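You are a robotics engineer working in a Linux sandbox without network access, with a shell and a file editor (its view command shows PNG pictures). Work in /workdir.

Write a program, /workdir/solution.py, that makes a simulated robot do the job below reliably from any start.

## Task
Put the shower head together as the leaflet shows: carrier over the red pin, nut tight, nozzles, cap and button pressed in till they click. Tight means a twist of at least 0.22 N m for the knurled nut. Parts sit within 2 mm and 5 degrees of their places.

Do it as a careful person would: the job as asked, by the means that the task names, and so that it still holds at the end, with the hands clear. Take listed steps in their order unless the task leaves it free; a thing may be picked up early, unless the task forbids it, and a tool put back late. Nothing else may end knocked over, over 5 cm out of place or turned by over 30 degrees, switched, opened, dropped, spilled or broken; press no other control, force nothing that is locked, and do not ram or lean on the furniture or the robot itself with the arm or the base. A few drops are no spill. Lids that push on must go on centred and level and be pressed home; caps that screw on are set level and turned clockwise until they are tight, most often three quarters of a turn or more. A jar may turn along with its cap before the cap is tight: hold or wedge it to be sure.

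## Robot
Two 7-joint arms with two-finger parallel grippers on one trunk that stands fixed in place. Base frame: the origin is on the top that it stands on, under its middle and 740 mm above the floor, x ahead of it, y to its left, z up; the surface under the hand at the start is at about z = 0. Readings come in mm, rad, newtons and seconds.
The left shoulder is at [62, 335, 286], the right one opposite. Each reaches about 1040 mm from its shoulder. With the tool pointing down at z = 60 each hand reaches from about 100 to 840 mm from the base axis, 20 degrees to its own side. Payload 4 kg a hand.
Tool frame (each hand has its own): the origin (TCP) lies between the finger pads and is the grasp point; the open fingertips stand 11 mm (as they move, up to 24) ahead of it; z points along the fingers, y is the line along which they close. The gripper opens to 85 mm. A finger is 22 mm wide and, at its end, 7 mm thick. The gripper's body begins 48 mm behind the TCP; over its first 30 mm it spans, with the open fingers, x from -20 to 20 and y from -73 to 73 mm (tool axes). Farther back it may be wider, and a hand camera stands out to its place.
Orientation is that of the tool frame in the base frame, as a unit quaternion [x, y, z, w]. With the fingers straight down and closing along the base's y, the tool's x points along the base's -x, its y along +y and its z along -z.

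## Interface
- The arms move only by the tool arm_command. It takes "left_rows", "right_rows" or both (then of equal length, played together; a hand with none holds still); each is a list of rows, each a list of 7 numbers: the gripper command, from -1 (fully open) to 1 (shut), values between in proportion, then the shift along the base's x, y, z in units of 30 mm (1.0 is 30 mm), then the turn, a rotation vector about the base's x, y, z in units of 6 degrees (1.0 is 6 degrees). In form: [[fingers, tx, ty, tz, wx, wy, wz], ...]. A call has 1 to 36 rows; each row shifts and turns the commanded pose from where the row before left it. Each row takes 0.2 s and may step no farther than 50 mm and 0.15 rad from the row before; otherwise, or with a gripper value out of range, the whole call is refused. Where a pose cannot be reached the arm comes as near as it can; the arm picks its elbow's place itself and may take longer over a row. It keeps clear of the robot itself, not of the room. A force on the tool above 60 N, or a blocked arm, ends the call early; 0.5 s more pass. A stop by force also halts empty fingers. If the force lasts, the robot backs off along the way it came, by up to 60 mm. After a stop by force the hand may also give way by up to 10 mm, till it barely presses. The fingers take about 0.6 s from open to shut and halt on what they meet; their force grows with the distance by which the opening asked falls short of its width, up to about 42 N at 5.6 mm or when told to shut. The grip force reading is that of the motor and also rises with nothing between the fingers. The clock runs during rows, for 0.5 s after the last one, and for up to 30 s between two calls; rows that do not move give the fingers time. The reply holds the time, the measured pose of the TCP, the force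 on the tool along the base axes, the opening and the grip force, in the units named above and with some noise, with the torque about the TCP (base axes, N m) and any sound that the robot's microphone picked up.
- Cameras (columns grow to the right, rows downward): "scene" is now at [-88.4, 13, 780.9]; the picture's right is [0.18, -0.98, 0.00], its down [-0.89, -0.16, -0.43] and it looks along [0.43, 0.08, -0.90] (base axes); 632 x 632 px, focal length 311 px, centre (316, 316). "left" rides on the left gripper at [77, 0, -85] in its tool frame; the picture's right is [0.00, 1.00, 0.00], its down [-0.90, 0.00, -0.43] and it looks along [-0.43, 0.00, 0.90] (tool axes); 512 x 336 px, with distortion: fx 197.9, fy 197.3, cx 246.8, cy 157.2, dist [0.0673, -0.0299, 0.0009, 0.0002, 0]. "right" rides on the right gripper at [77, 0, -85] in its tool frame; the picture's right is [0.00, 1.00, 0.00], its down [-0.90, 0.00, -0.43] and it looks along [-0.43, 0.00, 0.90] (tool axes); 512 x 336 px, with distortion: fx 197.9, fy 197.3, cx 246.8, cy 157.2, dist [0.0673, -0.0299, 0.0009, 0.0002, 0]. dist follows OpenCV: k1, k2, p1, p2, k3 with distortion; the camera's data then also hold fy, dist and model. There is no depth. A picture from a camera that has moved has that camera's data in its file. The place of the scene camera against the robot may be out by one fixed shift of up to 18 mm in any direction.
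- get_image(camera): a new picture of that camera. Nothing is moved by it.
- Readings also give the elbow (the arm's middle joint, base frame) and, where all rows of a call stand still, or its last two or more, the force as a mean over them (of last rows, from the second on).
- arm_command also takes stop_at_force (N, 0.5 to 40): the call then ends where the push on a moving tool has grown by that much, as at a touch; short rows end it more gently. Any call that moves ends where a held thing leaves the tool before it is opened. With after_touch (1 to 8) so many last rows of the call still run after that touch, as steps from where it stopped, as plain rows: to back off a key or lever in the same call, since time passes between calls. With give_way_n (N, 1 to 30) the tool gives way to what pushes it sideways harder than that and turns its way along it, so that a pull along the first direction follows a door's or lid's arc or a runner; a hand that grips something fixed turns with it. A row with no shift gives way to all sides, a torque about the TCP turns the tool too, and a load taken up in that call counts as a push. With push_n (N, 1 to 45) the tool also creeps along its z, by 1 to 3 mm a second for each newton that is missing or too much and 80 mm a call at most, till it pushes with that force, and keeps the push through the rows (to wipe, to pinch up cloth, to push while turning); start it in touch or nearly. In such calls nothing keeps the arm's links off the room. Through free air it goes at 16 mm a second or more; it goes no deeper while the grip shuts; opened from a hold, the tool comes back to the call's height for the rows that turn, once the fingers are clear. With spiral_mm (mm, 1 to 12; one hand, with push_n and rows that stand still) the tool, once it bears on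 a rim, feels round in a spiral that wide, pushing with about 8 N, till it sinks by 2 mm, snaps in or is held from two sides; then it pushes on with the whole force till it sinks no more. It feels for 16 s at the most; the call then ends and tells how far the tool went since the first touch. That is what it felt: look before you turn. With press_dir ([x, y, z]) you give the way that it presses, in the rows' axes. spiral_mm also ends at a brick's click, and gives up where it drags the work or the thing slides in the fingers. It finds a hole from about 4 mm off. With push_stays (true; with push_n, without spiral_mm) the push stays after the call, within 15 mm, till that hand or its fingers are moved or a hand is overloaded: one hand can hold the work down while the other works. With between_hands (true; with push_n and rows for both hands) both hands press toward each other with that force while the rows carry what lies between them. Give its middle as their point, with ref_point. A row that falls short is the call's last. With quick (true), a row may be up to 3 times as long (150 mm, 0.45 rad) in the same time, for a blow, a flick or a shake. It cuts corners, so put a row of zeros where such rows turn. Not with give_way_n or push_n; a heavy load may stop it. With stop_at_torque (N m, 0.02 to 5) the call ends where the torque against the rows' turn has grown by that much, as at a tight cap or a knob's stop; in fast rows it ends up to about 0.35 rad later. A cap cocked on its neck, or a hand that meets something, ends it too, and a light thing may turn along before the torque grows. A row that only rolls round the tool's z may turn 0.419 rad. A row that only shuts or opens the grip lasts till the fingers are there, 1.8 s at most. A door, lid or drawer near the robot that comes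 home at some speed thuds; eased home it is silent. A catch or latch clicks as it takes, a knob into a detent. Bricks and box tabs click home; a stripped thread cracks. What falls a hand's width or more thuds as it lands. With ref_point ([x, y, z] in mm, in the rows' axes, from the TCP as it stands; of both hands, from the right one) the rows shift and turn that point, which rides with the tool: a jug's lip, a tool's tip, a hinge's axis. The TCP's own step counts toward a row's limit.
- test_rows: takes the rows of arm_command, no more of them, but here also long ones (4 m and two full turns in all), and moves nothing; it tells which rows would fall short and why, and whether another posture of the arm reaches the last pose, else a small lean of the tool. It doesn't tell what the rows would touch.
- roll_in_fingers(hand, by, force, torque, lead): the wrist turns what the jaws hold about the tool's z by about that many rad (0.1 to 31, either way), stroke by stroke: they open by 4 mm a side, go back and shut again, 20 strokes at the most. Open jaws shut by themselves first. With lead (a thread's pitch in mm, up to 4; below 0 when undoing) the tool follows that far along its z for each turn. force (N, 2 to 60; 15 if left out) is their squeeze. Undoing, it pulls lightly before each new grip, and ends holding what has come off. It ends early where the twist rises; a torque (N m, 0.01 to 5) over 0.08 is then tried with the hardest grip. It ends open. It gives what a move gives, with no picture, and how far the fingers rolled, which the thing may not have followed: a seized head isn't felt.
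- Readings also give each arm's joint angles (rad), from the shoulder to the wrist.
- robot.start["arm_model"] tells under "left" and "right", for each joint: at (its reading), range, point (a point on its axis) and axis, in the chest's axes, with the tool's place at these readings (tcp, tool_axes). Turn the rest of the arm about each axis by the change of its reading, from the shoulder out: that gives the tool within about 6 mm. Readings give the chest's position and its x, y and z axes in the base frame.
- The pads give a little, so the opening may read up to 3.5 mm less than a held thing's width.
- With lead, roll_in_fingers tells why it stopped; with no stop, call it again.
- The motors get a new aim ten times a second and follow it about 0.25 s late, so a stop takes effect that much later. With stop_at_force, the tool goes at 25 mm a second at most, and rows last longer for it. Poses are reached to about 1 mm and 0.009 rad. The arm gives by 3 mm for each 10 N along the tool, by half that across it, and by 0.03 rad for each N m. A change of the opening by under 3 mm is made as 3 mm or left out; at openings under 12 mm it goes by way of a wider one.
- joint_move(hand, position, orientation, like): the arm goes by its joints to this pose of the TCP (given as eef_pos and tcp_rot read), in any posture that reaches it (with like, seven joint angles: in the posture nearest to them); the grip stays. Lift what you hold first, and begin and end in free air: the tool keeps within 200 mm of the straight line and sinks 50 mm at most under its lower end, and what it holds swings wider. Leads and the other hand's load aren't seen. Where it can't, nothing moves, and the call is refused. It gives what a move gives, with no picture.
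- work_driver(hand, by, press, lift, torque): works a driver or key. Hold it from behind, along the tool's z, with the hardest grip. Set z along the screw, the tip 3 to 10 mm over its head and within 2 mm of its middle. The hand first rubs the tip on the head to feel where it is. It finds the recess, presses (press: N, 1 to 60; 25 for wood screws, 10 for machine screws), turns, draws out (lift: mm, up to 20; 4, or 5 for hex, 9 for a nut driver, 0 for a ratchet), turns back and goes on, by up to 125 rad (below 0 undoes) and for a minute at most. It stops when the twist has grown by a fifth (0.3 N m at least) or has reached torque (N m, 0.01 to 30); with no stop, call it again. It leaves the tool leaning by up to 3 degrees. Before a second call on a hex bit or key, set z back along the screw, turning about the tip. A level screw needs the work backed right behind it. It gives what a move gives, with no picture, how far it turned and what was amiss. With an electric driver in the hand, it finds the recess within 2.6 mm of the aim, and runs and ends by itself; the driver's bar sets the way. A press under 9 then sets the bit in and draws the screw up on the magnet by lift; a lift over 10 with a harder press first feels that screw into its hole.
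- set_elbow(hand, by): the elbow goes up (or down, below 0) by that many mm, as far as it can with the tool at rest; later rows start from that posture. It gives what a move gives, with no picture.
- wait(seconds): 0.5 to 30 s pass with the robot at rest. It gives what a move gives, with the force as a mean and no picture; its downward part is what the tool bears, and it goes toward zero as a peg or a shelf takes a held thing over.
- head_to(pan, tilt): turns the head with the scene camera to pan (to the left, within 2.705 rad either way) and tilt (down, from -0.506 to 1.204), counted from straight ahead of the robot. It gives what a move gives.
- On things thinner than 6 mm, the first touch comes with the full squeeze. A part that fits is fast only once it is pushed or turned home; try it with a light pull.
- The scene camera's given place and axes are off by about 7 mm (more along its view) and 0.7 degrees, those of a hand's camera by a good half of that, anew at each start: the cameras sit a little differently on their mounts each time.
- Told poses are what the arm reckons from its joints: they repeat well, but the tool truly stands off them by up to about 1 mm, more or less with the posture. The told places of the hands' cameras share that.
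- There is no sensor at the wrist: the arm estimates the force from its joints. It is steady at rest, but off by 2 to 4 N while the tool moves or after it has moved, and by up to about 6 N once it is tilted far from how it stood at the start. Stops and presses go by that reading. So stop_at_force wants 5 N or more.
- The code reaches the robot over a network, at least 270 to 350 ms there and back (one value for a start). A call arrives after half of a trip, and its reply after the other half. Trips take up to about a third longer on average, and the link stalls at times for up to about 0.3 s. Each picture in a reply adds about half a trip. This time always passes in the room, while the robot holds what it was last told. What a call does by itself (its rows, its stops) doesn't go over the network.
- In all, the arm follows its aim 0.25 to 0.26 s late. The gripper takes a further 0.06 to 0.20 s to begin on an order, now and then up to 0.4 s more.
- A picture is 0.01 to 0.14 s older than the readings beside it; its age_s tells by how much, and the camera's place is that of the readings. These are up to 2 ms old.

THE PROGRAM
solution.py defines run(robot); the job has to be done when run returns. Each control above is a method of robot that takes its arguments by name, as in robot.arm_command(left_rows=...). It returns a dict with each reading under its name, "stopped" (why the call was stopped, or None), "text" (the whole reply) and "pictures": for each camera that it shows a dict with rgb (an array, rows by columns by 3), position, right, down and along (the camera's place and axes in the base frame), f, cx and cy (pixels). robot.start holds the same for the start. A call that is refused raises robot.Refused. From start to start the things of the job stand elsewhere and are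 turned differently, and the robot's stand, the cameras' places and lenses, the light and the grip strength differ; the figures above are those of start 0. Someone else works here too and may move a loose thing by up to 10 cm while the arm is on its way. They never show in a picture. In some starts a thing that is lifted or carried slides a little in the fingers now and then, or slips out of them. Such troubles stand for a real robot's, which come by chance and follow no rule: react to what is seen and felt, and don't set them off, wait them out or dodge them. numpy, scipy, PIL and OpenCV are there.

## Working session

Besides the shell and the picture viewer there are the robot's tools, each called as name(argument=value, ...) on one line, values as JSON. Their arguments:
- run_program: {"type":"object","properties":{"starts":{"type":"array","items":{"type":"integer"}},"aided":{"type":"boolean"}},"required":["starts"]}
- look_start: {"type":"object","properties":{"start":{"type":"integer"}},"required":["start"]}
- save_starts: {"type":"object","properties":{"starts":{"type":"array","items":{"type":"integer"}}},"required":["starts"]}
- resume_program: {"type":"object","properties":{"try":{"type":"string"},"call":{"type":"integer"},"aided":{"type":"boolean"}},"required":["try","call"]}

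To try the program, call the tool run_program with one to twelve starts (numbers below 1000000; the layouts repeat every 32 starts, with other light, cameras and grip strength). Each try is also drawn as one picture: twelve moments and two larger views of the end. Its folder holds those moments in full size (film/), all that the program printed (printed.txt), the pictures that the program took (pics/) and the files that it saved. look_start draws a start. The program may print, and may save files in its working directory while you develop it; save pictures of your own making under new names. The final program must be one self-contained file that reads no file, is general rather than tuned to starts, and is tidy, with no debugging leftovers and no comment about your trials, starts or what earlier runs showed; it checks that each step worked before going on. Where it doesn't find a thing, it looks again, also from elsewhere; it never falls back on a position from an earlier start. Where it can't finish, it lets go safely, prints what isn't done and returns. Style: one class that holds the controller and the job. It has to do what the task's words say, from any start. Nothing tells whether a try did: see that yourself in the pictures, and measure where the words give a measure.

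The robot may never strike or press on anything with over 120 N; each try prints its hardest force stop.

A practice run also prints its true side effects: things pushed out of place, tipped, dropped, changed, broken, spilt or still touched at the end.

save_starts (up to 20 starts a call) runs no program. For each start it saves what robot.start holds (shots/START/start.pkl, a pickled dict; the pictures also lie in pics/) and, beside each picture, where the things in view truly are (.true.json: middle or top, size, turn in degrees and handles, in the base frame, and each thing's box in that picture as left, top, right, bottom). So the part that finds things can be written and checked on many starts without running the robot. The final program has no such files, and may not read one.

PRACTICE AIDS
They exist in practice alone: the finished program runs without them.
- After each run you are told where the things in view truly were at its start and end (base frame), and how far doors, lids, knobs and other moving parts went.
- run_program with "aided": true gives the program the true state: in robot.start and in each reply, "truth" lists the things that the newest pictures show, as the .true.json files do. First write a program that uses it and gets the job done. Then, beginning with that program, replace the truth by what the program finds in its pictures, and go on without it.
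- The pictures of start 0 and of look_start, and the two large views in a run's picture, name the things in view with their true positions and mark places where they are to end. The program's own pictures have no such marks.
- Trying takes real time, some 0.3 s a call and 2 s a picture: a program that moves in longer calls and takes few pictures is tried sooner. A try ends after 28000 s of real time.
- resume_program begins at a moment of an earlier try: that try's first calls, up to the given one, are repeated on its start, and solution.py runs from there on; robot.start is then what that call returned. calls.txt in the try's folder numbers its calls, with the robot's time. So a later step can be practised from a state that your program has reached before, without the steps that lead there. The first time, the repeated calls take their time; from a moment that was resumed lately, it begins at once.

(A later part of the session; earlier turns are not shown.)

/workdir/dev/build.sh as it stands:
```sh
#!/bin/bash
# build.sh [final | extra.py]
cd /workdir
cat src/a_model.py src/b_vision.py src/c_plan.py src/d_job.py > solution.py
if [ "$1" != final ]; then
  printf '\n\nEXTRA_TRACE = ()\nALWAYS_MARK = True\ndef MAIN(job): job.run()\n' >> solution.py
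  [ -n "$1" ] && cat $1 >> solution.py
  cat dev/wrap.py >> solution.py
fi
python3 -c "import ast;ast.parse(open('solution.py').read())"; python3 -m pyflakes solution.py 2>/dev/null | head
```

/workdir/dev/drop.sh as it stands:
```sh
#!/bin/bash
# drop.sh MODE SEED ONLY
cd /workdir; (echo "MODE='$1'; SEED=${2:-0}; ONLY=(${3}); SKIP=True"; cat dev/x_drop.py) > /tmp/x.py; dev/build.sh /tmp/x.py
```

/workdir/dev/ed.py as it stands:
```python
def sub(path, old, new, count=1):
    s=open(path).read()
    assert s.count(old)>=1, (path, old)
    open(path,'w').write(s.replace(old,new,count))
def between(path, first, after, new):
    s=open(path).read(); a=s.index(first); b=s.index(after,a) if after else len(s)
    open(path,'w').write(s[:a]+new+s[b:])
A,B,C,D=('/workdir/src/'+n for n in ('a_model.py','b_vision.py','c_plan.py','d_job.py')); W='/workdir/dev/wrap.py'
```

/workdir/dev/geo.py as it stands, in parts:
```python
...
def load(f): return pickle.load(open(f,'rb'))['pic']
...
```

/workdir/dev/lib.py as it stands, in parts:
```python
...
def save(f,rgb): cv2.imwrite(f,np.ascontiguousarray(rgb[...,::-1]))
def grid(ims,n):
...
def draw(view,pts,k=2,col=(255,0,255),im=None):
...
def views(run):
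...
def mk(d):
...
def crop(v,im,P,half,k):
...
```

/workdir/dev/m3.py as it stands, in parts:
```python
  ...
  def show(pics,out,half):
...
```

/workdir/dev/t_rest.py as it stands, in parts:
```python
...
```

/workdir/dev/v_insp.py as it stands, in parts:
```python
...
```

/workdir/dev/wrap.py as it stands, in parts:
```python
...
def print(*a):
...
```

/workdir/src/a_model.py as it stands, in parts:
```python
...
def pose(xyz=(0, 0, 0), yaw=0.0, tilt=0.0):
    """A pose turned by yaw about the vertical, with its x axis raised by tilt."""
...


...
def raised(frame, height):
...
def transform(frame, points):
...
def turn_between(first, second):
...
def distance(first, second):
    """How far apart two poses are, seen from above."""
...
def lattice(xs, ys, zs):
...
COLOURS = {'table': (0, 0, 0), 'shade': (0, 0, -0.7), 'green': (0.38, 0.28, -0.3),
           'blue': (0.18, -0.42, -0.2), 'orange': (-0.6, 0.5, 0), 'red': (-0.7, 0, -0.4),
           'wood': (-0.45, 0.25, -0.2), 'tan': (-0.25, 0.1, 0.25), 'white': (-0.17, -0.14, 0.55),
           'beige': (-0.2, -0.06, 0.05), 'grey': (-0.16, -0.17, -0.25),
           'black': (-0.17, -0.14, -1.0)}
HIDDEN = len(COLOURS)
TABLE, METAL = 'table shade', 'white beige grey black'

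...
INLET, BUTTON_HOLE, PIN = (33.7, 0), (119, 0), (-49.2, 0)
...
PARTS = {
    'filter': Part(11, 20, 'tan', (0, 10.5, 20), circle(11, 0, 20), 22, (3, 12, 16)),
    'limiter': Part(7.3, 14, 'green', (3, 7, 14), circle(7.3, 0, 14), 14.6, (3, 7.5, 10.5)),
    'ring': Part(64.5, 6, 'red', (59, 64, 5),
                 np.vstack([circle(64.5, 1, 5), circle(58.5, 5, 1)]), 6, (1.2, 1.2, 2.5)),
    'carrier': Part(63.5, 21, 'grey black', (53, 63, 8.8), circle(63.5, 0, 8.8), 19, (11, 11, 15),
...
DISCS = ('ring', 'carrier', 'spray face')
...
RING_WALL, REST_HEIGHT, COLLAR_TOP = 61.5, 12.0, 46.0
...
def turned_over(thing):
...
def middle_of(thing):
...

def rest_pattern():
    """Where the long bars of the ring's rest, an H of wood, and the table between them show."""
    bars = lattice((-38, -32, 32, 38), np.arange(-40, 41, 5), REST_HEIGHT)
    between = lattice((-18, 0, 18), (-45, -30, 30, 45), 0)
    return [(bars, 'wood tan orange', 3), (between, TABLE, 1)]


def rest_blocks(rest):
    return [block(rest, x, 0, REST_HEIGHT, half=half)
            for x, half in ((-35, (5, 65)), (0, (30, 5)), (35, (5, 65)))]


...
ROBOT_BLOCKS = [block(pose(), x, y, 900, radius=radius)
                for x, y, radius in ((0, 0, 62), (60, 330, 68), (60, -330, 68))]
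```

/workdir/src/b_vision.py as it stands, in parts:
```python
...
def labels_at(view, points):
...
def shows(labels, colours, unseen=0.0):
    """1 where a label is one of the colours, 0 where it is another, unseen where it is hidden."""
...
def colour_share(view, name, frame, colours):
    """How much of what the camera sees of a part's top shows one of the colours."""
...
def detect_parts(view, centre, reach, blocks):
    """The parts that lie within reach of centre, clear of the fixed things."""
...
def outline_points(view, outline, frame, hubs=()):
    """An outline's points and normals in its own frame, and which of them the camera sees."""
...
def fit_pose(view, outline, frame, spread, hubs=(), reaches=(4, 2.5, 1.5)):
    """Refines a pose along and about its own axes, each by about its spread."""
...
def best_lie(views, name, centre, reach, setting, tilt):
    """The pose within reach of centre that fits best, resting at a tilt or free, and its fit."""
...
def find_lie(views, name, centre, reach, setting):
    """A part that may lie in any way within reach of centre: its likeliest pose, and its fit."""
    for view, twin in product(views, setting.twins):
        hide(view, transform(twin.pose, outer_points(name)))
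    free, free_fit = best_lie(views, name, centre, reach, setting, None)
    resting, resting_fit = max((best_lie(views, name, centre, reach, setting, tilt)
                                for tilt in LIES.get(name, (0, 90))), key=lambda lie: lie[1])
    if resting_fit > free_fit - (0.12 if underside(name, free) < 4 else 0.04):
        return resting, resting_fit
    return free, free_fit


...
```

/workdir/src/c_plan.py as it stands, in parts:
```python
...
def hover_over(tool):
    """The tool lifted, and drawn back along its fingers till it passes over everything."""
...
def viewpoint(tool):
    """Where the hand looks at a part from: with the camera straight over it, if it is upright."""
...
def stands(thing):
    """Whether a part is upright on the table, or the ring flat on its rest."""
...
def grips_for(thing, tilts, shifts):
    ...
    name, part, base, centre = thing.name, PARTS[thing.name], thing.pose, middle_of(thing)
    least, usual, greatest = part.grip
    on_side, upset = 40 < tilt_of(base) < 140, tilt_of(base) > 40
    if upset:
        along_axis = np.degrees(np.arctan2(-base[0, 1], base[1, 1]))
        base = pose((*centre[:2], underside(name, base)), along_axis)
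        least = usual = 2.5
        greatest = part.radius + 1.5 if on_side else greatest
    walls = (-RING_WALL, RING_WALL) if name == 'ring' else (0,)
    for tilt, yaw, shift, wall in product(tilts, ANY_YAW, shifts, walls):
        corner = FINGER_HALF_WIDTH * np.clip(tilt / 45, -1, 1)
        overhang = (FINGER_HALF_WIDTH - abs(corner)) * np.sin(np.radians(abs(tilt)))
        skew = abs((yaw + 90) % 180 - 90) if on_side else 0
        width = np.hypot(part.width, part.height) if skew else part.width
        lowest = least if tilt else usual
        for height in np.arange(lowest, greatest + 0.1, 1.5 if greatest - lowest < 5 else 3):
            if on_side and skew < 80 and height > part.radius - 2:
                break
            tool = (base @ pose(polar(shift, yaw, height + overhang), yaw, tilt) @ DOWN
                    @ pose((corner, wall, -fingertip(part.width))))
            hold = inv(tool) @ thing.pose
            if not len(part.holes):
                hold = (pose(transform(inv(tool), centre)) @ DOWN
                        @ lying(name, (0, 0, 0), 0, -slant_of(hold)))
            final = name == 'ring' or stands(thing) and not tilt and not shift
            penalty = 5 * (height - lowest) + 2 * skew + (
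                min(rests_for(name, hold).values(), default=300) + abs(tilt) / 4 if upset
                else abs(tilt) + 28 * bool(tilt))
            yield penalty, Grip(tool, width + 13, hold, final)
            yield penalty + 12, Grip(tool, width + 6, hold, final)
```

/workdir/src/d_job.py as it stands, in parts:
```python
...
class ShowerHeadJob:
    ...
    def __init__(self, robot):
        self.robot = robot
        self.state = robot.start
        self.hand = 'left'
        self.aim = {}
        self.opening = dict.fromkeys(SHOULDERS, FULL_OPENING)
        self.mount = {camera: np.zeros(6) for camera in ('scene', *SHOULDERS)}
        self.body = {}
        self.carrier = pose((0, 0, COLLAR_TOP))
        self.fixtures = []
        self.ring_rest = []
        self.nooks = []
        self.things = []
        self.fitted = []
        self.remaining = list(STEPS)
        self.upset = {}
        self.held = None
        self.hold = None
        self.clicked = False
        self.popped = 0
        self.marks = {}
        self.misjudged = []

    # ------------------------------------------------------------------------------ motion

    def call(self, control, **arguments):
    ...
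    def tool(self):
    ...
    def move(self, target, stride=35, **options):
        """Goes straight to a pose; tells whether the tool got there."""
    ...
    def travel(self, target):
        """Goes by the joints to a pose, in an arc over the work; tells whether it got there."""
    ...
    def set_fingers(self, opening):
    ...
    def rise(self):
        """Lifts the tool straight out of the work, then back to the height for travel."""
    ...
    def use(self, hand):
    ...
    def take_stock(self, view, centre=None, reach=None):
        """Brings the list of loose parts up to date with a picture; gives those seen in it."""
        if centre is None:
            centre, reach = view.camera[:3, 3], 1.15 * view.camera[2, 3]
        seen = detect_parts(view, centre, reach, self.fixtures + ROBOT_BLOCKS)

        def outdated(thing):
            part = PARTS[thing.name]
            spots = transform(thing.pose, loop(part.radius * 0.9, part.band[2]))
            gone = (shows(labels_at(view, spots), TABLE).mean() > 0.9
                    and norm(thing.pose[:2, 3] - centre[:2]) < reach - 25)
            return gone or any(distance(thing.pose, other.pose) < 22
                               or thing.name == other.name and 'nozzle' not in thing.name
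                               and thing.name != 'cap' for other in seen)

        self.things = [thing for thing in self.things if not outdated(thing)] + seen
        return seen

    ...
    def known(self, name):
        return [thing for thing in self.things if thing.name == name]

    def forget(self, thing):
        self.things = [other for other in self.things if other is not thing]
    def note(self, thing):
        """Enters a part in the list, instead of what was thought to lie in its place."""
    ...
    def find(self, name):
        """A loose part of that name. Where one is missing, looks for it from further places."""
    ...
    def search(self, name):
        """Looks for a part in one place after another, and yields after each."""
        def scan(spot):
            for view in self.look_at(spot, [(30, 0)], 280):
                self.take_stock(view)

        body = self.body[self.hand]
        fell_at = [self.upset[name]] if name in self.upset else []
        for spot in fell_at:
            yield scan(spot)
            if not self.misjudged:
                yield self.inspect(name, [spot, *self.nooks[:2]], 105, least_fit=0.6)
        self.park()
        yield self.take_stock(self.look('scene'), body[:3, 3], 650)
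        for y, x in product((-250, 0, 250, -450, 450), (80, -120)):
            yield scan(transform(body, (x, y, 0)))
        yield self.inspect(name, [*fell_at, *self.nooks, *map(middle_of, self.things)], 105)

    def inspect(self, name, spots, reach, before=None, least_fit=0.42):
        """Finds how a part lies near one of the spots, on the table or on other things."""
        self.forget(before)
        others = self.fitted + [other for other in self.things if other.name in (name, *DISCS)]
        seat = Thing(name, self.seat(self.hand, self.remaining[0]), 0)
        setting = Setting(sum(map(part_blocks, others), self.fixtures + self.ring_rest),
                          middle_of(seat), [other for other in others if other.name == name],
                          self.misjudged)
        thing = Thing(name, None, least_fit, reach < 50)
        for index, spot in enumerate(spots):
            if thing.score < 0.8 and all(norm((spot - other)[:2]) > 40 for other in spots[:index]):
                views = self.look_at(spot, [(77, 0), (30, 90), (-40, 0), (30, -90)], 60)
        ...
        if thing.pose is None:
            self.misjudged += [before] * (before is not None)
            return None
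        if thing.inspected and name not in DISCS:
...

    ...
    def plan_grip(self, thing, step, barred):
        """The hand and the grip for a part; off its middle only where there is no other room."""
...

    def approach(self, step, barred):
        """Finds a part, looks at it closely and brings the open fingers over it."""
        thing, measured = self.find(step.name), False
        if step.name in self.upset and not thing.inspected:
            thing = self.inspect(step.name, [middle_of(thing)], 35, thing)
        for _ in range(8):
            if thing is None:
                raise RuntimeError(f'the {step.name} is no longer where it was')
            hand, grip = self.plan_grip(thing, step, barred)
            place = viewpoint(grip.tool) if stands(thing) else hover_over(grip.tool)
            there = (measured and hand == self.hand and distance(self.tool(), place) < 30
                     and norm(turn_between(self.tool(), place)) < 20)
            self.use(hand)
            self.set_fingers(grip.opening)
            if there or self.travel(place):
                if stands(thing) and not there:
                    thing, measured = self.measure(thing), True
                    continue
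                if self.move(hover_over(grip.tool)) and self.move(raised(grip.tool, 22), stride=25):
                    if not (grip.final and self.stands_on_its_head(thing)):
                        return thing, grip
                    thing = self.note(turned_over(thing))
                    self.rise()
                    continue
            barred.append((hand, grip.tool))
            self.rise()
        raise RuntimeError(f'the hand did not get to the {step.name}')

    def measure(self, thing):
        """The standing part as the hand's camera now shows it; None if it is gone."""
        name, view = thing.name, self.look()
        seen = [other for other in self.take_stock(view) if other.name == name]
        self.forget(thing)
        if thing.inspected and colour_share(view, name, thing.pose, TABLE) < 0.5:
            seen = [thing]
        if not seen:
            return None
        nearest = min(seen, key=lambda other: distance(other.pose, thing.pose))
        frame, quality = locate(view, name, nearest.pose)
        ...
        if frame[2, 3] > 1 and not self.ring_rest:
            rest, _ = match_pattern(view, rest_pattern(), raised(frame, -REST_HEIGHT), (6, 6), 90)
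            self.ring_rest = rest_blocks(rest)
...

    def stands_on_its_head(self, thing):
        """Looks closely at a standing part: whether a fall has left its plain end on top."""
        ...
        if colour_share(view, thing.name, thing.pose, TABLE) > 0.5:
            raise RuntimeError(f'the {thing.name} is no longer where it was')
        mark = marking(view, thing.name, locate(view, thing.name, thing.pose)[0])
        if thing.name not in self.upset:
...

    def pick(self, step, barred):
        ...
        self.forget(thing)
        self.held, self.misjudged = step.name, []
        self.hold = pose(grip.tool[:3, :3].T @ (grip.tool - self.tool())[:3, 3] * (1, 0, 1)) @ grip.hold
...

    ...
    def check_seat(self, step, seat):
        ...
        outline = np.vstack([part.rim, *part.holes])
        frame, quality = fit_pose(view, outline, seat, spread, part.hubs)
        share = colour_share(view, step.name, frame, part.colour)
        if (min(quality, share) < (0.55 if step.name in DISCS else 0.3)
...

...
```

```bash
cd /workdir && python3 - <<'E'
exec(open('dev/ed.py').read())
between(A,"def rest_pattern():","def rest_blocks(",'''def rest_pattern():
    """Where the long bars of the ring's rest, an H of wood, and the table beside them show."""
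    along = np.arange(-62, 63, 4)
    return [(lattice((-39, -31, 31, 39), along, REST_HEIGHT), 'wood tan orange', 2),
            (lattice((-43, -27, 27, 43), along, REST_HEIGHT), TABLE, 1)]


''')
sub(D,"raised(frame, -REST_HEIGHT), (6, 6), 90)","raised(frame, -REST_HEIGHT), (1, 1), 90)")
sub('dev/t_rest.py',"(6,6)","(1,1)")
E
python3 dev/t_rest.py; ls dev; cat dev/t_lie.py
```

```text
022_start11 [-0.3 -0.1] 0.0 0.77; 022_start12 [-0.8 -0.6] 0.0 0.74; 022_start15 [-1.1  0.5] 2.0 0.71; 022_start39 [-0.9 -0.9] 0.0 0.74; 022_start5 [-0.6 -1.2] 1.0 0.75; 022_start7 [-1.1  0.6] 2.0 0.75; 025_start0 [0.5 1.3] 1.0 0.76; 025_start5 [-0.6  0.3] 0.0 0.75; 026_start1 [ 0.3 -1. ] 0.0 0.74; 026_start12 [-0.8 -0.9] 1.0 0.74; 026_start15 [-1.   0.8] 0.0 0.75; 026_start37 [ 0.5 -0.9] -1.0 0.75; 026_start5 [-0.7 -0.8] 1.0 0.75; 026_start7 [0.1 0.6] -1.0 0.75; 027_start2 [-1.   0.2] 0.0 0.75; 027_start5 [-0.3  0.6] -1.0 0.74; 028_start12 [0.4 1.1] -1.0 0.74; 028_start2 [0.6 1. ] 0.0 0.74; base.py
build.sh
col.py
drop.sh
e0.npy
e_left.npy
e_right.npy
ed.py
first_ok.py
geo.py
kin_test.py
lib.py
m1.py
m2.py
m3.py
m4.py
show.sh
slides.py
summ.py
t_blob.py
t_hand.py
t_held.py
t_lie.py
t_prof.py
t_rest.py
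t_scene.py
t_seat.py
t_seat2.py
v_ends.py
v_hold.py
v_insp.py
v_run.py
wrap.py
x_drop.py
x_flip.py
x_lean.py
x_nook.py
x_small.py
exec(open('/workdir/dev/lib.py').read())
from multiprocessing import Pool
exec(os.environ.get('SET',''))
def one(a):
    r,k=a; V=pickle.load(open(r+'/views.pkl','rb')); e=pickle.load(open(r+'/insp.pkl','rb'))[k]; n=e['name']
    vs=[mk(V[i]) for i in e['idx']]; S=setting_of(e,V)
    F,fit=find_lie(vs,n,e['centre'],e['reach'],S); c=transform(F,(0,0,PARTS[n].height/2))
    T=loose_truth(e,V)
    s=f"{r.split('/')[-1]} #{k} {n[:4]} R{e['reach']} {fit:.2f} tilt {tilt_of(F):.0f}"
    if not T: return fit<.42, s+' absent'+(f' FALSE {c.round()}' if fit>.42 else ''), None
    t=min(T,key=lambda t:norm(t['centre']-c)); d=abs(tilt_of(F)-t['tilt'])
    if not PARTS[n].profile: d=min(d,abs(180-tilt_of(F)-t['tilt']))
    return fit>.42 and norm(t['centre']-c)<(3.6 if e['reach']<50 else 12) and (e['reach']>50 or d<(22 if n not in DISCS else 6)), s+f" true {t['tilt']} z{t['centre'][2]:.0f} err {(t['centre']-c).round().astype(int)}", fit
only=os.environ.get('N','').split(',')
jobs=[(r,k) for d in sys.argv[1:] for r in sorted(glob.glob(f'/workdir/runs/{d}*')) if os.path.exists(r+'/insp.pkl') for k,e in enumerate(pickle.load(open(r+'/insp.pkl','rb'))) if (only==[''] or e['name'][:3] in only) and not ('021' in r and k>35) and k in eval(os.environ.get('KS','range(999)'))]
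cv2.setNumThreads(1)
with Pool(os.cpu_count()) as p: R=p.map(one,jobs)
for ok,s,_ in R:
    if not ok or os.environ.get('ALL'): print('  ' if ok else 'XX',s)
print(sum(r[0] for r in R),'of',len(R),'fits',np.percentile([r[2] for r in R if r[0] and r[2]],[0,10,50]))
```

```bash
cd /workdir && (echo "SEED=1; ONLY={'filter':'plate','limiter':'thing','rain nozzle':'leaflet','jet nozzle':'rest','nut':'handle','cap':'rest','button':'rest'}"; cat dev/x_nook.py) > /tmp/x.py; dev/build.sh /tmp/x.py
```

```text
(no output)
```

run_program(starts=[12,3], aided=true)

```text
start 12: the program ran to its end; ended at 3073 s after 1366 calls; force stops 0; side effects: hs rest tipped; picture: runs/029_start12/film.png
truly, at the start (base frame, mm): water filter middle [598.0, 105.0, 10.0], turned 145.0 degrees; flow limiter middle [591.0, 160.0, 7.0], turned 147.0 degrees; sealing ring middle [334.0, 78.0, 15.0], turned -4.0 degrees; nozzle carrier middle [445.0, -216.0, 11.0], turned 114.0 degrees; spray face middle [193.0, -142.0, 14.0], turned 159.0 degrees; rain nozzle middle [664.0, -51.0, 9.0], turned 91.0 degrees; jet nozzle middle [443.0, 79.0, 9.0], turned -65.0 degrees; rain nozzle middle [640.0, 61.0, 9.0], turned -73.0 degrees; jet nozzle middle [819.0, 84.0, 9.0], turned -130.0 degrees; rain nozzle middle [711.0, 40.0, 9.0], turned 24.0 degrees; jet nozzle middle [797.0, 39.0, 9.0], turned 51.0 degrees; knurled nut middle [630.0, -139.0, 6.0], turned -121.0 degrees; trim cap middle [896.0, 85.0, 7.0], turned -6.0 degrees; mode button middle [676.0, 135.0, 8.0], turned 83.0 degrees; leaflet middle [529.0, 305.0, 133.0], turned -4.0 degrees; ring rest middle [334.0, 78.0, 6.0], turned -4.0 degrees
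truly, at the end (base frame, mm): nozzle carrier middle [499.0, -35.0, 57.0], turned 0.0 degrees; spray face middle [500.0, -35.0, 54.0], turned -120.0 degrees; rain nozzle middle [479.0, 0.0, 58.0], turned 91.0 degrees; jet nozzle middle [519.0, -69.0, 58.0], turned -6.0 degrees; rain nozzle middle [403.0, 199.0, 9.0], turned 166.0 degrees; jet nozzle middle [459.0, -35.0, 58.0], turned -169.0 degrees; rain nozzle middle [479.0, -69.0, 58.0], turned 51.0 degrees; jet nozzle middle [519.0, 0.0, 58.0], turned 42.0 degrees; knurled nut middle [500.0, -35.0, 74.0], turned 65.0 degrees; trim cap middle [500.0, -35.0, 82.0], turned 122.0 degrees; mode button middle [270.0, 88.0, 8.0], turned 77.0 degrees
[122s c47] filter: DROP plate
[246s c111] limiter: DROP thing
[317s c144] limiter: it slipped out of the fingers
[412s c191] limiter: the fingers met something beside the limiter
[677s c311] ring: it slipped out of the fingers
[710s c329] ring: the fingers did not get the ring
[744s c347] ring: the fingers did not get the ring
[776s c365] ring: the fingers did not get the ring
[808s c383] ring: the fingers did not get the ring
[839s c401] ring: the fingers did not get the ring
[870s c419] ring: the fingers did not get the ring
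[992s c484] rain nozzle: DROP leaflet
[1233s c606] rain nozzle: the rain nozzle is no longer where it was
[1255s c616] rain nozzle: the rain nozzle is no longer where it was
[1276s c626] rain nozzle: the rain nozzle is no longer where it was
[1298s c636] rain nozzle: the rain nozzle is no longer where it was
[1318s c646] rain nozzle: the rain nozzle is no longer where it was
[1338s c656] rain nozzle: the rain nozzle is no longer where it was
[1358s c666] rain nozzle: the rain nozzle is no longer where it was
[1378s c676] rain nozzle: the rain nozzle is no longer where it was
[1378s c676] GAVE UP the rain nozzle could not be fitted
[1440s c710] jet nozzle: DROP rest
[1780s c864] spray face: it slipped out of the fingers
[1861s c912] nut: DROP handle
[2227s c1042] cap: DROP rest
[2479s c1149] button: DROP rest
[2586s c1190] button: the fingers did not get the button
[2638s c1211] button: the fingers did not get the button
[2700s c1232] button: the fingers did not get the button
[2866s c1291] button: the fingers met something beside the button
[2947s c1319] button: the fingers met something beside the button
[3008s c1342] button: the fingers did not get the button
[3066s c1363] button: the fingers met something beside the button
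[3069s c1365] GAVE UP the button could not be fitted
sim 3073s calls 1366 pics 333 cpu 479s

start 3: the program ran to its end; ended at 2642 s after 1161 calls; force stops 0; side effects: none; picture: runs/029_start3/film.png
truly, at the start (base frame, mm): water filter middle [328.0, -161.0, 10.0], turned 84.0 degrees; flow limiter middle [447.0, -321.0, 7.0], turned 1.0 degrees; sealing ring middle [465.0, 202.0, 15.0], turned -83.0 degrees; nozzle carrier middle [251.0, 252.0, 11.0], turned -154.0 degrees; spray face middle [523.0, 397.0, 14.0], turned 132.0 degrees; rain nozzle middle [155.0, -167.0, 9.0], turned 141.0 degrees; jet nozzle middle [213.0, -53.0, 9.0], turned -132.0 degrees; rain nozzle middle [397.0, -70.0, 9.0], turned 84.0 degrees; jet nozzle middle [197.0, 95.0, 9.0], turned -158.0 degrees; rain nozzle middle [421.0, -208.0, 9.0], turned -43.0 degrees; jet nozzle middle [179.0, 0.0, 9.0], turned 76.0 degrees; knurled nut middle [344.0, -72.0, 6.0], turned -176.0 degrees; trim cap middle [464.0, -89.0, 7.0], turned -100.0 degrees; mode button middle [299.0, -383.0, 8.0], turned -41.0 degrees; ring rest middle [465.0, 202.0, 6.0], turned -83.0 degrees; leaflet middle [681.0, -40.0, 133.0], turned -97.0 degrees
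truly, at the end (base frame, mm): spray face middle [314.0, 49.0, 54.0], turned 29.0 degrees; rain nozzle middle [314.0, 10.0, 58.0], turned -145.0 degrees; jet nozzle middle [315.0, 90.0, 58.0], turned -107.0 degrees; rain nozzle middle [349.0, 70.0, 58.0], turned -29.0 degrees; jet nozzle middle [279.0, 30.0, 58.0], turned -68.0 degrees; rain nozzle middle [280.0, 70.0, 58.0], turned 1.0 degrees; jet nozzle middle [349.0, 30.0, 58.0], turned 61.0 degrees; knurled nut middle [315.0, 50.0, 74.0], turned 40.0 degrees; trim cap middle [315.0, 50.0, 82.0], turned 75.0 degrees; mode button middle [433.0, 50.0, 41.0], turned 16.0 degrees
[134s c49] filter: DROP plate
[212s c92] filter: the filter does not lie in its place
[454s c202] limiter: DROP thing
[613s c288] rain nozzle: DROP leaflet
[1037s c484] jet nozzle: DROP rest
[1673s c778] nut: DROP handle
[1879s c832] cap: DROP rest
[2413s c1060] button: DROP rest
sim 2642s calls 1161 pics 286 cpu 427s
```

```bash
cd /workdir && W=460 python3 dev/summ.py 029_ | sed -e 's/\] \[#[0-9]*/,/g'
```

```text
== 029_start12
filt <DROP plate> [#0 0.26, 0.96 z10 t0/0, 0.98 z10 t0/0, 0.97 z10 t0/0]
limi <DROP thing> [#4 0.93 z7 t90/90, 0.90 z7 t90/90] PUT thud LEFT <it slipped out of the fingers> [#6 0.00, 0.00, 0.00, 0.91 z7 t90/90, 0.89 z7 t90/90] <fingers met something beside the limiter> [#11 0.88 z7 t90/90, 0.87 z7 t90/90] PUT [#13 0.99 z7 t90/90, 0.99 z7 t90/90] PUT [#15 0.97 z7 t0/180, 0.96 z7 t0/180]
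ring LEFT <it slipped out of the fingers> [#17 0.89 z10 t7/6] <fingers did not get the ring> [#18 0.84 z10 t3/6] <fingers did not get the ring> [#19 0.78 z9 t7/6] <fingers did not get the ring> [#20 0.89 z10 t7/6] <fingers did not get the ring> [#21 0.81 z10 t7/6] <fingers did not get the ring> [#22 0.76 z16 t3/6 e7] <fingers did not get the ring> [#23 0.72 z3 t0/6 e6] TRUE[0.5,-0.4,-5.4,5.0]
rain <DROP leaflet> [#24 0.96 z8 t0/0, 0.99 z8 t0/0] snap
rain [#26 1.03 z8 t0/0, 1.01 z8 t0/0] PUT [#28 1.06 z8 t0/0, 1.01 z8 t0/0] snap
rain [#30 0.23] <rain nozzle is no longer where it was> [#31 0.23] <rain nozzle is no longer where it was> [#32 0.23] <rain nozzle is no longer where it was> [#33 0.23] <rain nozzle is no longer where it was> [#34 0.23] <rain nozzle is no longer where it was> [#35 0.23] <rain nozzle is no longer where it was> [#36 0.23] <rain nozzle is no longer where it was> [#37 0.23] <rain nozzle is no longer where it was> <GAVE UP the rain nozzle could not be fit>
jet PUT <DROP rest> [#38 0.98 z8 t0/0, 0.96 z8 t0/0] snap
jet [#40 0.94 z8 t0/0, 0.94 z8 t0/0] snap
jet [#42 0.99 z8 t0/0, 0.99 z8 t0/0] PUT [#44 0.98 z8 t0/0, 0.97 z8 t0/0] snap
spra thud LEFT <it slipped out of the fingers> [#46 0.97 z14 t0/0]
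nut <DROP handle> [#47 0.54 z68 t136/0 e131, 0.53 z66 t71/0 e120, 0.81 z6 t0/0, 0.77 z6 t0/0, 0.78 z6 t0/0] PUT [#52 0.95 z6 t0/0, 0.95 z6 t0/0] roll15.8 roll2.49T
cap PUT <DROP rest> [#54 0.72 z13 t54/48, 0.53 z67 t55/48 e228, 0.67 z13 t54/48 e140, 0.65 z13 t54/48, 0.60 z13 t54/48] PUT [#59 0.79 z7 t0/0, 0.77 z7 t0/0] snap
butt <DROP rest> [#61 0.06, 0.67 z14 t42/0 e103, 0.76 z11 t66/0 e106, 0.65 z17 t96/0 e103, 0.62 z22 t90/0 e97] <fingers did not get the button> [#66 0.64 z17 t93/0 e103, 0.60 z16 t99/0 e101] <fingers did not get the button> [#68 0.66 z17 t98/0 e96, 0.60 z10 t90/0 e86] <fingers did not get the button> [#70 0.62 z10 t90/0 e90, 0.59 z10 t90/0 e90] PUT [#72 0.55 z10 t90/0 e147, 0.51 z10 t90/0 e136] <fingers met something
== 029_start3
filt <DROP plate> [#0 0.00, 0.94 z10 t0/0, 0.99 z10 t0/0, 0.99 z10 t0/0] <filter does not lie in its place> [#4 0.67 z27 t164/0 e3, 0.61 z32 t132/0 e6, 0.70 z26 t173/0, 0.70 z26 t2/0] PUT [#8 1.03 z10 t0/0, 1.02 z10 t0/0]
limi <DROP thing> [#10 0.95 z7 t0/0, 0.95 z7 t0/0]
rain <DROP leaflet> [#12 0.55 z48 t56/0 e138, 0.11, 0.87 z8 t0/0, 1.05 z8 t0/0, 1.03 z8 t0/0] PUT [#17 1.01 z8 t0/0] REF REF REF [#18 0.97 z8 t0/0] snap
rain [#19 1.02 z8 t0/0, 1.00 z8 t0/0] snap
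rain [#21 1.04 z8 t0/0] REF REF REF REF [#22 1.02 z8 t0/0] snap
jet <DROP rest> [#23 0.49 z16 t90/0 e62, 0.38, 0.91 z9 t90/90, 0.95 z9 t90/90, 0.95 z9 t90/90] PUT REF REF REF [#28 1.01 z8 t0/180, 1.00 z8 t0/180] mark0.015/180 PUT REF REF [#30 0.97 z9 t90/90, 0.98 z9 t90/90] PUT [#32 1.00 z8 t0/0, 0.98 z8 t0/0] z1.8 snap
jet [#34 0.98 z8 t0/0, 0.96 z8 t0/0] snap
jet [#36 0.99 z8 t0/0, 0.97 z8 t0/0] snap
nut <DROP handle> [#38 0.79 z6 t0/0, 0.76 z6 t0/0] roll16.4 roll2.60T
cap <DROP rest> [#40 0.47 z45 t0/21 e180, 0.52 z66 t100/21 e189, 0.55 z62 t135/21 e167, 0.45, 0.52 z68 t98/21 e185, 0.55 z63 t136/21 e168, 0.55 z80 t90/21 e353, 0.51 z53 t90/21 e184, 0.69 z17 t17/21, 0.63 z20 t136/21 e5, 0.66 z22 t76/21 e53, 0.44, 0.68 z19 t180/21 e4, 0.69 z19 t180/21 e4] PUT [#54 0.77 z7 t0/0, 0.77 z7 t0/0] PRE snap
butt PUT <DROP rest> [#56 0.00, 0.45, 0.72 z20 t0/0, 0.77 z20 t0/0, 0.75 z20 t0/0] PUT [#61 0.94 z8 t0/0, 0.93 z8 t0/0] PRE snap arcs34
```

```bash
cd /workdir && awk '/ring: it slipped/{c++} c' runs/029_start12/log.txt | head -0; grep -n "ring: it slipped" -B8 -A34 runs/029_start12/log.txt | grep -v "look left\|look right" | cut -c1-175; grep -B6 "filter does not lie" runs/029_start3/log.txt | cut -c1-150; H=70 K=2 python3 dev/v_insp.py 029_start12 17; cp v/a.png v/a1.png; EST=1 H=50 K=2 L=1 python3 dev/v_insp.py 029_start12 63;  cp v/a.png v/a2.png; python3 -c "
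import cv2,numpy as np
a=cv2.imread('v/a1.png'); b=cv2.imread('v/a2.png'); b=np.pad(b,((0,0),(0,a.shape[1]-b.shape[1]),(0,0))); cv2.imwrite('v/a.png',np.vstack([a,b]))"
```

```text
427-    seen ring(333,79) spra(193,-141) known 11
428-    fit [-0.27  0.66  0.    0.    0.    0.  ] q0.83
429-  c306 669s r arm_c  [333.6  17.5 135.5  -0.1   0.3] F [-1  1  0] w 17.9    err [ 0.5 -0.4  0.5]
430-  c307 670s r arm_c  [333.4  17.6  59.8  -0.1   0.3] F [-1 -1  2] w 17.9    err [ 0.3 -0.3 -0. ]
431-  c308 672s r arm_c {'stop_at_force': 14} [333.3  16.9  38.2  -0.1   0.3] F [ 1 -1  2] w 17.9    err [ 0.2 -1.   0.4]
432-  c309 674s r arm_c  [333.1  17.2  38.2  -0.1   0.3] F [ 1 -1  2] w 6.5   
433-  c310 675s r arm_c  [333.3  17.8  63.2  -0.1   0.2] F [-1  0  1] w 6.5    err [ 0.2 -0.1  0.4]
434-  c311 677s r arm_c  [333.6  18.1 135.3  -0.1   0.2] F [ 1  1 -1] w 0.0  STOP stopped in row 3 (right hand): the held thing left the tool; the commanded pose  
435:PRINT ring: it slipped out of the fingers
436-recover
437-pick ring
438-look_at 
439-  c312 678s r arm_c  [333.5  18.  134.9  -0.1   0.3] F [ 1  1 -1] w 85.1   
440-  c313 682s r joint  [317.5  54.2 305.2  56.5   0.2] F [ 1 -2 -1] w 85.1 q [ 0.9  0.4 -0.1  1.4  0.   1.4 -0. ]  
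442-    seen ring(386,95) carr(446,-213) spra(194,-143) nut(631,-138) rain(665,-51) known 11
443-inspect ring
444-look_at 
445-  c315 685s r joint  [340.   33.7 135.2  52.3   0.1] F [1 1 0] w 85.1 q [ 0.9  0.5 -0.   1.7  0.   0.9 -0. ]  
447-  c317 688s r joint  [296.4 125.7 134.5  52.4   0.1] F [ 0 -1 -1] w 85.1 q [ 1.1  0.6 -0.   1.5  0.   1.  -0.2]  
449-  c319 690s r joint  [410.8 126.7 134.7  52.4   0.3] F [0 0 1] w 85.1 q [ 0.9  0.8  0.   1.3 -0.   1.1  0. ]  
451-  c321 693s r joint  [439.4  16.5 134.1  52.4   0.1] F [2 0 1] w 85.1 q [ 0.7  0.6 -0.   1.5  0.   1.   0.2]  
453-    lie #17 [0.89, 0.62] [386  97  10] tilt 7 true [ 0 -1 -1] tilt 6
454-  c323 699s r arm_c  [439.4  16.6 134.9  52.4   0.1] F [0 0 0] w 18.6   
455-  c324 703s r joint  [395.3  46.6 134.9   4.    6.9] F [ 2  0 -1] w 18.6 q [ 0.9  0.7  0.   1.4  0.   1.1 -0.8]  
456-  c325 704s r arm_c  [395.2  46.6 134.8   4.1   6.9] F [ 2  0 -1] w 18.6    err [-0.2  0.3 -0.2]
457-  c326 706s r arm_c  [391.4  38.3  60.7   4.1   6.9] F [2 1 0] w 18.6    err [-0.3 -0.4 -0.1]
458-  c327 707s r arm_c {'stop_at_force': 14} [391.8  38.7  38.5   4.1   6.9] F [-2  0  1] w 18.6    err [ 0.1 -0.  -0.3]
459-  c328 709s r arm_c  [391.7  38.8  39.4   4.1   6.8] F [-1  0  3] w 0.0   
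460-  c329 710s r arm_c  [391.5  38.4  38.9   4.1   6.9] F [-1  0  0] w 18.6   
461-PRINT ring: the fingers did not get the ring
462-recover
463-  c330 712s r arm_c  [391.7  38.9  63.8   4.1   6.8] F [-1  1 -2] w 18.6    err [ 0.   0.2 -0. ]
464-  c331 713s r arm_c  [395.5  46.6 135.    4.1   6.8] F [0 1 0] w 18.6    err [0.1 0.3 0. ]
465-pick ring
466-inspect ring
467-look_at 
468-  c332 715s r arm_c  [395.5  46.7 135.2   4.1   6.8] F [0 1 1] w 85.1   
469-  c333 718s r joint  [339.6  36.3 135.2  52.5   0.3] F [ 0 -2 -2] w 85.1 q [ 0.9  0.6 -0.   1.7  0.   0.9 -0. ]  
  c89 209s l arm_c  [347.9  50.4  55.7  -0.2   0.2] F [-1  1 -1] w 28.3   
  c90 210s l arm_c  [347.9  50.4  80.7  -0.2   0.3] F [ 0  1 -2] w 28.3    err [-0.3  0.2  0.2]
  c91 212s l arm_c  [348.5  50.1 135.3  -0.2   0.3] F [ 0  0 -2] w 28.3    err [ 0.3 -0.1  0.3]
check_seat filter
  c92 look left #29
    fit [4.46 0.04 0.   0.   0.   0.  ] q0.52
PRINT filter: the filter does not lie in its place
17 ring est [386.  97.  10.] 7 0.89 true [386.0, 96.0, 9.0] 6
63 button est [379. 124.  11.] 66 0.67 true [379.38 123.9   10.66] -1
```

View /workdir/v/a.png

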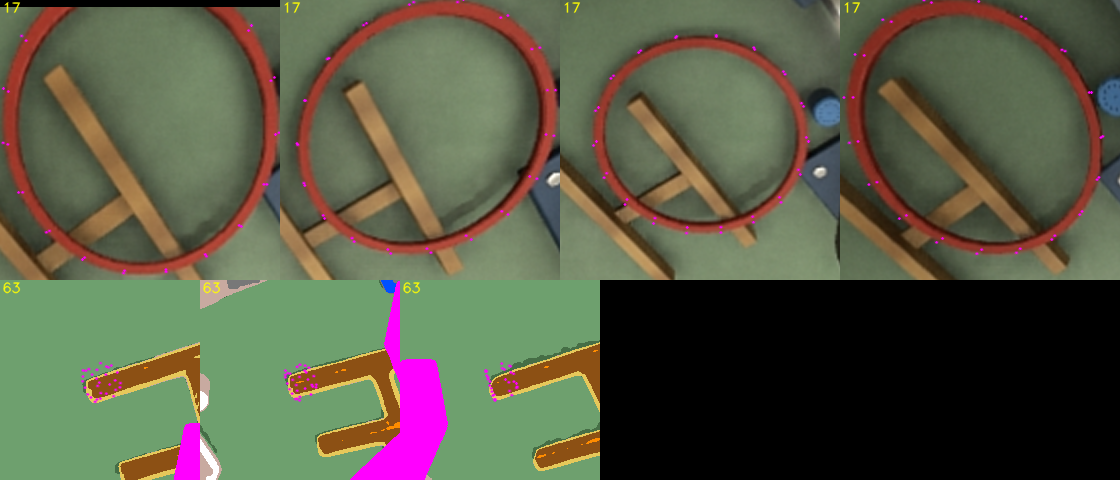

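```bash
cd /workdir && cat > dev/t_orange.py <<'E'
exec(open('/workdir/dev/lib.py').read())
for r in sorted(glob.glob('runs/02[2-9]_*')):
    try: V=pickle.load(open(f'{r}/views.pkl','rb'))
    except Exception: continue
    B={};R={}
    for d in V[::max(1,len(V)//40)]+V[-12:]:
        if d['cam']=='scene' or not d['truth'] or d['held']=='button': continue
        v=None
        for t in d['truth']:
            if t['name']=='mode button' and norm(t['centre']-d['pic']['position'])<300:
                v=v or mk(d); l=labels_at(v,t['centre']+lattice(np.arange(-6,7,2),np.arange(-6,7,2),0))
                if HIDDEN not in l and shows(l,'orange wood tan').mean()>.6: B.setdefault(d['cam'][0],[]).append(shows(l,'orange').mean())
            if t['name']=='ring rest' and norm(t['centre']-d['pic']['position'])<300:
                v=v or mk(d); l=labels_at(v,transform(pose(t['centre'],t['yaw']),lattice((-37,-35,-33,33,35,37),np.arange(-60,61,4),6)))
                if shows(l,'orange wood tan').mean()>.6: R.setdefault(d['cam'][0],[]).append(shows(l,'orange').mean())
    print(r[5:],'button',{k:np.percentile(x,[0,50]).round(2).tolist() for k,x in B.items()},'rest',{k:np.percentile(x,[50,100]).round(2).tolist() for k,x in R.items()})
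V=pickle.load(open('runs/029_start3/views.pkl','rb')); d=V[29]; v=mk(d); S=d['body']@pose((*INLET,16)); ims=[]
for re in ((4,2.5,1.5),(2,1.5)):
    F,q=fit_pose(v,PARTS['filter'].rim,S,(2,2,0,0,0,0),(),re); print(re,(F-S)[:3,3],q)
    ims.append(crop(v,draw(v,transform(F,outline_points(v,PARTS['filter'].rim,F)[0]),4),S[:3,3]+(0,0,10),28,4))
save('v/a.png',grid(ims,2))
E
python3 dev/t_orange.py
```

```text
022_start11 button {'r': [0.8, 0.9], 'l': [0.06, 1.0]} rest {'r': [0.0, 0.0], 'l': [0.0, 0.0]}
022_start12 button {'l': [0.41, 1.0], 'r': [0.53, 0.55]} rest {'r': [0.0, 0.17], 'l': [0.0, 0.0]}
022_start15 button {'r': [0.49, 1.0], 'l': [0.76, 0.88]} rest {'l': [0.0, 0.0]}
022_start39 button {'r': [0.39, 0.99]} rest {'l': [0.0, 0.0]}
022_start5 button {'l': [0.8, 1.0], 'r': [1.0, 1.0]} rest {'l': [0.0, 0.0], 'r': [0.0, 0.0]}
022_start7 button {'r': [0.33, 1.0]} rest {'l': [0.0, 0.0]}
023_start0 button {'r': [0.02, 0.98]} rest {}
023_start11 button {'r': [0.82, 0.9], 'l': [0.29, 1.0]} rest {'r': [0.0, 0.0]}
023_start7 button {'r': [0.35, 1.0]} rest {}
024_start0 button {'r': [0.08, 0.83]} rest {}
024_start3 button {'l': [1.0, 1.0], 'r': [0.35, 1.0]} rest {}
024_start7 button {'l': [0.39, 0.41], 'r': [0.2, 0.85]} rest {}
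025_start0 button {'r': [0.24, 0.96], 'l': [0.51, 0.76]} rest {'l': [0.0, 0.0], 'r': [0.0, 0.0]}
025_start5 button {'l': [0.33, 1.0], 'r': [0.22, 1.0]} rest {'r': [0.0, 0.0]}
026_start1 button {'r': [0.98, 1.0], 'l': [0.82, 1.0]} rest {'l': [0.0, 0.0], 'r': [0.0, 0.0]}
026_start12 button {'l': [0.45, 1.0], 'r': [1.0, 1.0]} rest {'r': [0.0, 0.12], 'l': [0.0, 0.0]}
026_start15 button {'r': [0.67, 0.99], 'l': [0.76, 1.0]} rest {'l': [0.01, 0.01]}
026_start37 button {'l': [0.82, 1.0], 'r': [1.0, 1.0]} rest {'l': [0.0, 0.0], 'r': [0.0, 0.0]}
026_start5 button {'l': [0.82, 1.0], 'r': [1.0, 1.0]} rest {'l': [0.0, 0.0], 'r': [0.0, 0.0]}
026_start7 button {'r': [0.92, 1.0]} rest {'l': [0.0, 0.0]}
027_start2 button {'l': [0.18, 0.98]} rest {'l': [0.0, 0.0]}
027_start5 button {'l': [0.45, 1.0]} rest {'r': [0.0, 0.0]}
028_start12 button {'l': [0.86, 1.0], 'r': [0.76, 0.88]} rest {'l': [0.0, 0.0], 'r': [0.0, 0.0]}
028_start2 button {'l': [0.22, 1.0]} rest {'r': [0.0, 0.0], 'l': [0.0, 0.0]}
029_start12 button {'r': [1.0, 1.0], 'l': [1.0, 1.0]} rest {'r': [0.0, 0.0], 'l': [0.0, 0.0]}
029_start3 button {'r': [0.84, 1.0]} rest {'l': [0.0, 0.0], 'r': [0.08, 0.1]}
(4, 2.5, 1.5) [4.46 0.03 0.  ] 0.52
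(2, 1.5) [0.06 0.21 0.  ] 0.84
```

```bash
cd /workdir && python3 - <<'E'
exec(open('dev/ed.py').read())
# deeper grip on a ring that does not lie flat
sub(C,"""    walls = (-RING_WALL""","""    elif name == 'ring' and not stands(thing):
        least = usual = -2.0
    walls = (-RING_WALL""")
sub(C,"final = name == 'ring' or stands(thing) and not tilt and not shift","final = stands(thing) and (name == 'ring' or not tilt and not shift)")
sub(D,"""            self.set_fingers(grip.opening)
            self.misjudged.append(thing)
""","""            self.set_fingers(grip.opening)
            barred.append((self.hand, grip.tool))
            self.misjudged.append(thing)
""")
# wood is the button's colour only beside orange
sub(B,"""    free, free_fit = best_lie(views""","""    for view in views if name == 'button' else ():
        far_from_orange = cv2.blur(shows(view.labels, 'orange'), (45, 45)) < 0.04
        view.labels[far_from_orange & (view.labels == LABELS['wood'])] = LABELS['tan']
    free, free_fit = best_lie(views""")
sub(A,"HIDDEN = len(COLOURS)\n","LABELS = {colour: label for label, colour in enumerate(COLOURS)}\nHIDDEN = len(COLOURS)\n")
# places where a part has proved not to be
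sub(D,"""            self.misjudged += [before] * (before is not None)
""","")
sub(D,"""        self.misjudged = []

""","""        self.misjudged = []
        self.absent = []

""")
sub(D,"""        return [thing for thing in self.things if thing.name == name]
""","""        return [thing for thing in self.things if thing.name == name
                and all(distance(thing.pose, other.pose) > 20 for other in self.absent)]
""")
sub(D,"            if not self.misjudged:\n","            if not self.absent:\n")
between(D,"    def approach(self","    def measure(self",'''    def approach(self, step, barred):
        """Finds a part, looks at it closely and brings the open fingers over it."""
        thing, measured = self.find(step.name), False
        if step.name in self.upset and not thing.inspected:
            thing = self.inspect(step.name, [middle_of(thing)], 35, thing) or self.miss(thing)
        for _ in range(8):
            hand, grip = self.plan_grip(thing, step, barred)
            place = viewpoint(grip.tool) if stands(thing) else hover_over(grip.tool)
            there = (measured and hand == self.hand and distance(self.tool(), place) < 30
                     and norm(turn_between(self.tool(), place)) < 20)
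            self.use(hand)
            self.set_fingers(grip.opening)
            if there or self.travel(place):
                if stands(thing) and not there:
                    thing, measured = self.measure(thing), True
                    continue
                if self.move(hover_over(grip.tool)) and self.move(raised(grip.tool, 22), stride=25):
                    if not (grip.final and self.stands_on_its_head(thing)):
                        return thing, grip
                    thing = self.note(turned_over(thing))
                    self.rise()
                    continue
            barred.append((hand, grip.tool))
            self.rise()
        raise RuntimeError(f'the hand did not get to the {step.name}')

    def miss(self, thing):
        """Gives up a place where a part was thought to be."""
        self.forget(thing)
        self.absent.append(thing)
        raise RuntimeError(f'the {thing.name} is not where it was seen')

''')
sub(D,'''camera now shows it; None if it is gone."""''','''camera now shows it."""''')
sub(D,"""        if not seen:
            return None
""","""        if not seen:
            self.miss(thing)
""")
sub(D,"""            raise RuntimeError(f'the {thing.name} is no longer where it was')
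        mark""","""            self.miss(thing)
        mark""")
sub(D,"self.held, self.misjudged = step.name, []","self.held, self.misjudged, self.absent = step.name, [], []")
sub(D,"""        frame, quality = fit_pose(view, outline, seat, spread, part.hubs)
""","""        frame, quality = fit_pose(view, outline, seat, spread, part.hubs,
                                  (4, 2.5, 1.5) if step.name in DISCS else (2, 1.5))
""")
E
cat > dev/t_seat3.py <<'E'
exec(open('/workdir/dev/lib.py').read())
out={'filter':[],'limiter':[]}
for r in sorted(glob.glob('runs/02[2-9]_*')):
    try: V=pickle.load(open(f'{r}/views.pkl','rb')); L=open(f'{r}/log.txt').read().split('\n')
    except Exception: continue
    for i,l in enumerate(L):
        if l in('check_seat filter','check_seat limiter'):
            n=l.split()[1]; d=V[int(L[i+1].split('#')[1])]; v=mk(d); S=d['body']@pose((*INLET,16 if n=='filter' else 31))
            F,q=fit_pose(v,PARTS[n].rim,S,(2,2,0,0,0,0),(),(2,1.5)); out[n].append((norm((F-S)[:3,3]),q,colour_share(v,n,F,PARTS[n].colour)))
for n,o in out.items(): print(n,len(o),np.percentile(o,[0,10,50,90,100],axis=0).T.round(2).tolist())
E
python3 dev/t_seat3.py; OMP_NUM_THREADS=1 N=but ALL=1 KS='list(range(0,200,2))' python3 dev/t_lie.py 029_ 028_start12 027_start5 025_ | cut -c1-90
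```

```text
filter 21 [[0.14, 0.2, 0.52, 0.77, 0.84], [0.64, 0.68, 0.76, 0.92, 0.96], [0.65, 0.7, 1.0, 1.0, 1.0]]
limiter 20 [[0.1, 0.25, 0.44, 1.03, 1.28], [0.5, 0.7, 0.85, 0.96, 1.0], [0.61, 0.61, 0.81, 1.0, 1.0]]
   029_start12 #62 butt R105 0.06 tilt 0 absent
   029_start12 #64 butt R35 0.18 tilt 0 absent
   029_start12 #66 butt R35 0.37 tilt 66 absent
   029_start12 #68 butt R35 0.01 tilt 66 absent
XX 029_start12 #70 butt R35 0.59 tilt 90 absent FALSE [289.  92.  10.]
   029_start12 #72 butt R35 0.01 tilt 66 absent
   029_start12 #74 butt R35 0.05 tilt 66 absent
   029_start12 #76 butt R35 0.17 tilt 66 absent
   029_start12 #78 butt R35 0.15 tilt 66 absent
   029_start3 #56 butt R105 0.00 tilt 0 absent
XX 029_start3 #58 butt R105 0.72 tilt 0 absent FALSE [462. 164.  20.]
   029_start3 #60 butt R10 0.75 tilt 0 true 0 z20 err [1 1 0]
   029_start3 #62 butt R10 0.92 tilt 0 true 0 z8 err [1 1 0]
   028_start12 #78 butt R105 0.00 tilt 0 absent
   028_start12 #80 butt R105 0.03 tilt 180 absent
   028_start12 #82 butt R10 0.00 tilt 66 absent
   028_start12 #84 butt R10 0.22 tilt 66 absent
   028_start12 #86 butt R10 0.06 tilt 66 absent
   028_start12 #88 butt R10 0.18 tilt 66 absent
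   028_start12 #90 butt R10 0.24 tilt 66 absent
   028_start12 #92 butt R10 0.04 tilt 90 absent
   028_start12 #94 butt R10 0.08 tilt 66 absent
   027_start5 #74 butt R105 0.00 tilt 0 absent
   027_start5 #76 butt R10 0.01 tilt 66 absent
   027_start5 #78 butt R10 0.00 tilt 0 absent
   027_start5 #80 butt R10 0.00 tilt 0 absent
   027_start5 #82 butt R10 0.00 tilt 0 absent
   027_start5 #84 butt R10 0.00 tilt 0 absent
   027_start5 #86 butt R10 0.00 tilt 0 absent
   027_start5 #88 butt R10 0.00 tilt 0 absent
   025_start0 #102 butt R105 0.00 tilt 0 absent
   025_start0 #104 butt R35 1.00 tilt 90 true 90 z11 err [ 2 -1  1]
   025_start0 #106 butt R105 0.73 tilt 180 true 89 z45 err [ 1  0 -1]
XX 025_start0 #108 butt R35 0.72 tilt 180 true 89 z45 err [ 2  0 -1]
   025_start0 #110 butt R35 1.00 tilt 66 true 66 z10 err [ 2  0 -1]
   025_start0 #112 butt R35 0.94 tilt 0 true 0 z8 err [2 0 0]
   025_start5 #150 butt R10 0.96 tilt 90 true 90 z11 err [-1  1  1]
   025_start5 #152 butt R10 0.93 tilt 0 true 0 z8 err [0 1 0]
35 of 38 fits [0.73 0.74 0.94]
```

```bash
cd /workdir && python3 - <<'E'
exec(open('dev/ed.py').read())
sub(D,"""        return [thing for thing in self.things if thing.name == name
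                and all(distance(thing.pose, other.pose) > 20 for other in self.absent)]
""","""        return [thing for thing in self.things if thing.name == name]
""")
sub(D,"""        seen = detect_parts(view, centre, reach, self.fixtures + ROBOT_BLOCKS)
""","""        seen = [thing for thing in detect_parts(view, centre, reach, self.fixtures + ROBOT_BLOCKS)
                if not any(thing.name == other.name and distance(thing.pose, other.pose) < 20
                           for other in self.absent)]
""")
sub(D,"""            self.miss(thing)
        mark""","""            raise RuntimeError(f'the {thing.name} has moved')
        mark""")
sub(D,"""        yield self.inspect(name, [*fell_at, *self.nooks, *map(middle_of, self.things)], 105)
""","""        spots = [*fell_at, *self.nooks, *map(middle_of, self.absent + self.things)]
        self.upset[name] = spots[0]
        yield self.inspect(name, spots, 105)
""")
E
dev/drop.sh table 3 ""
```

```text
(no output)
```

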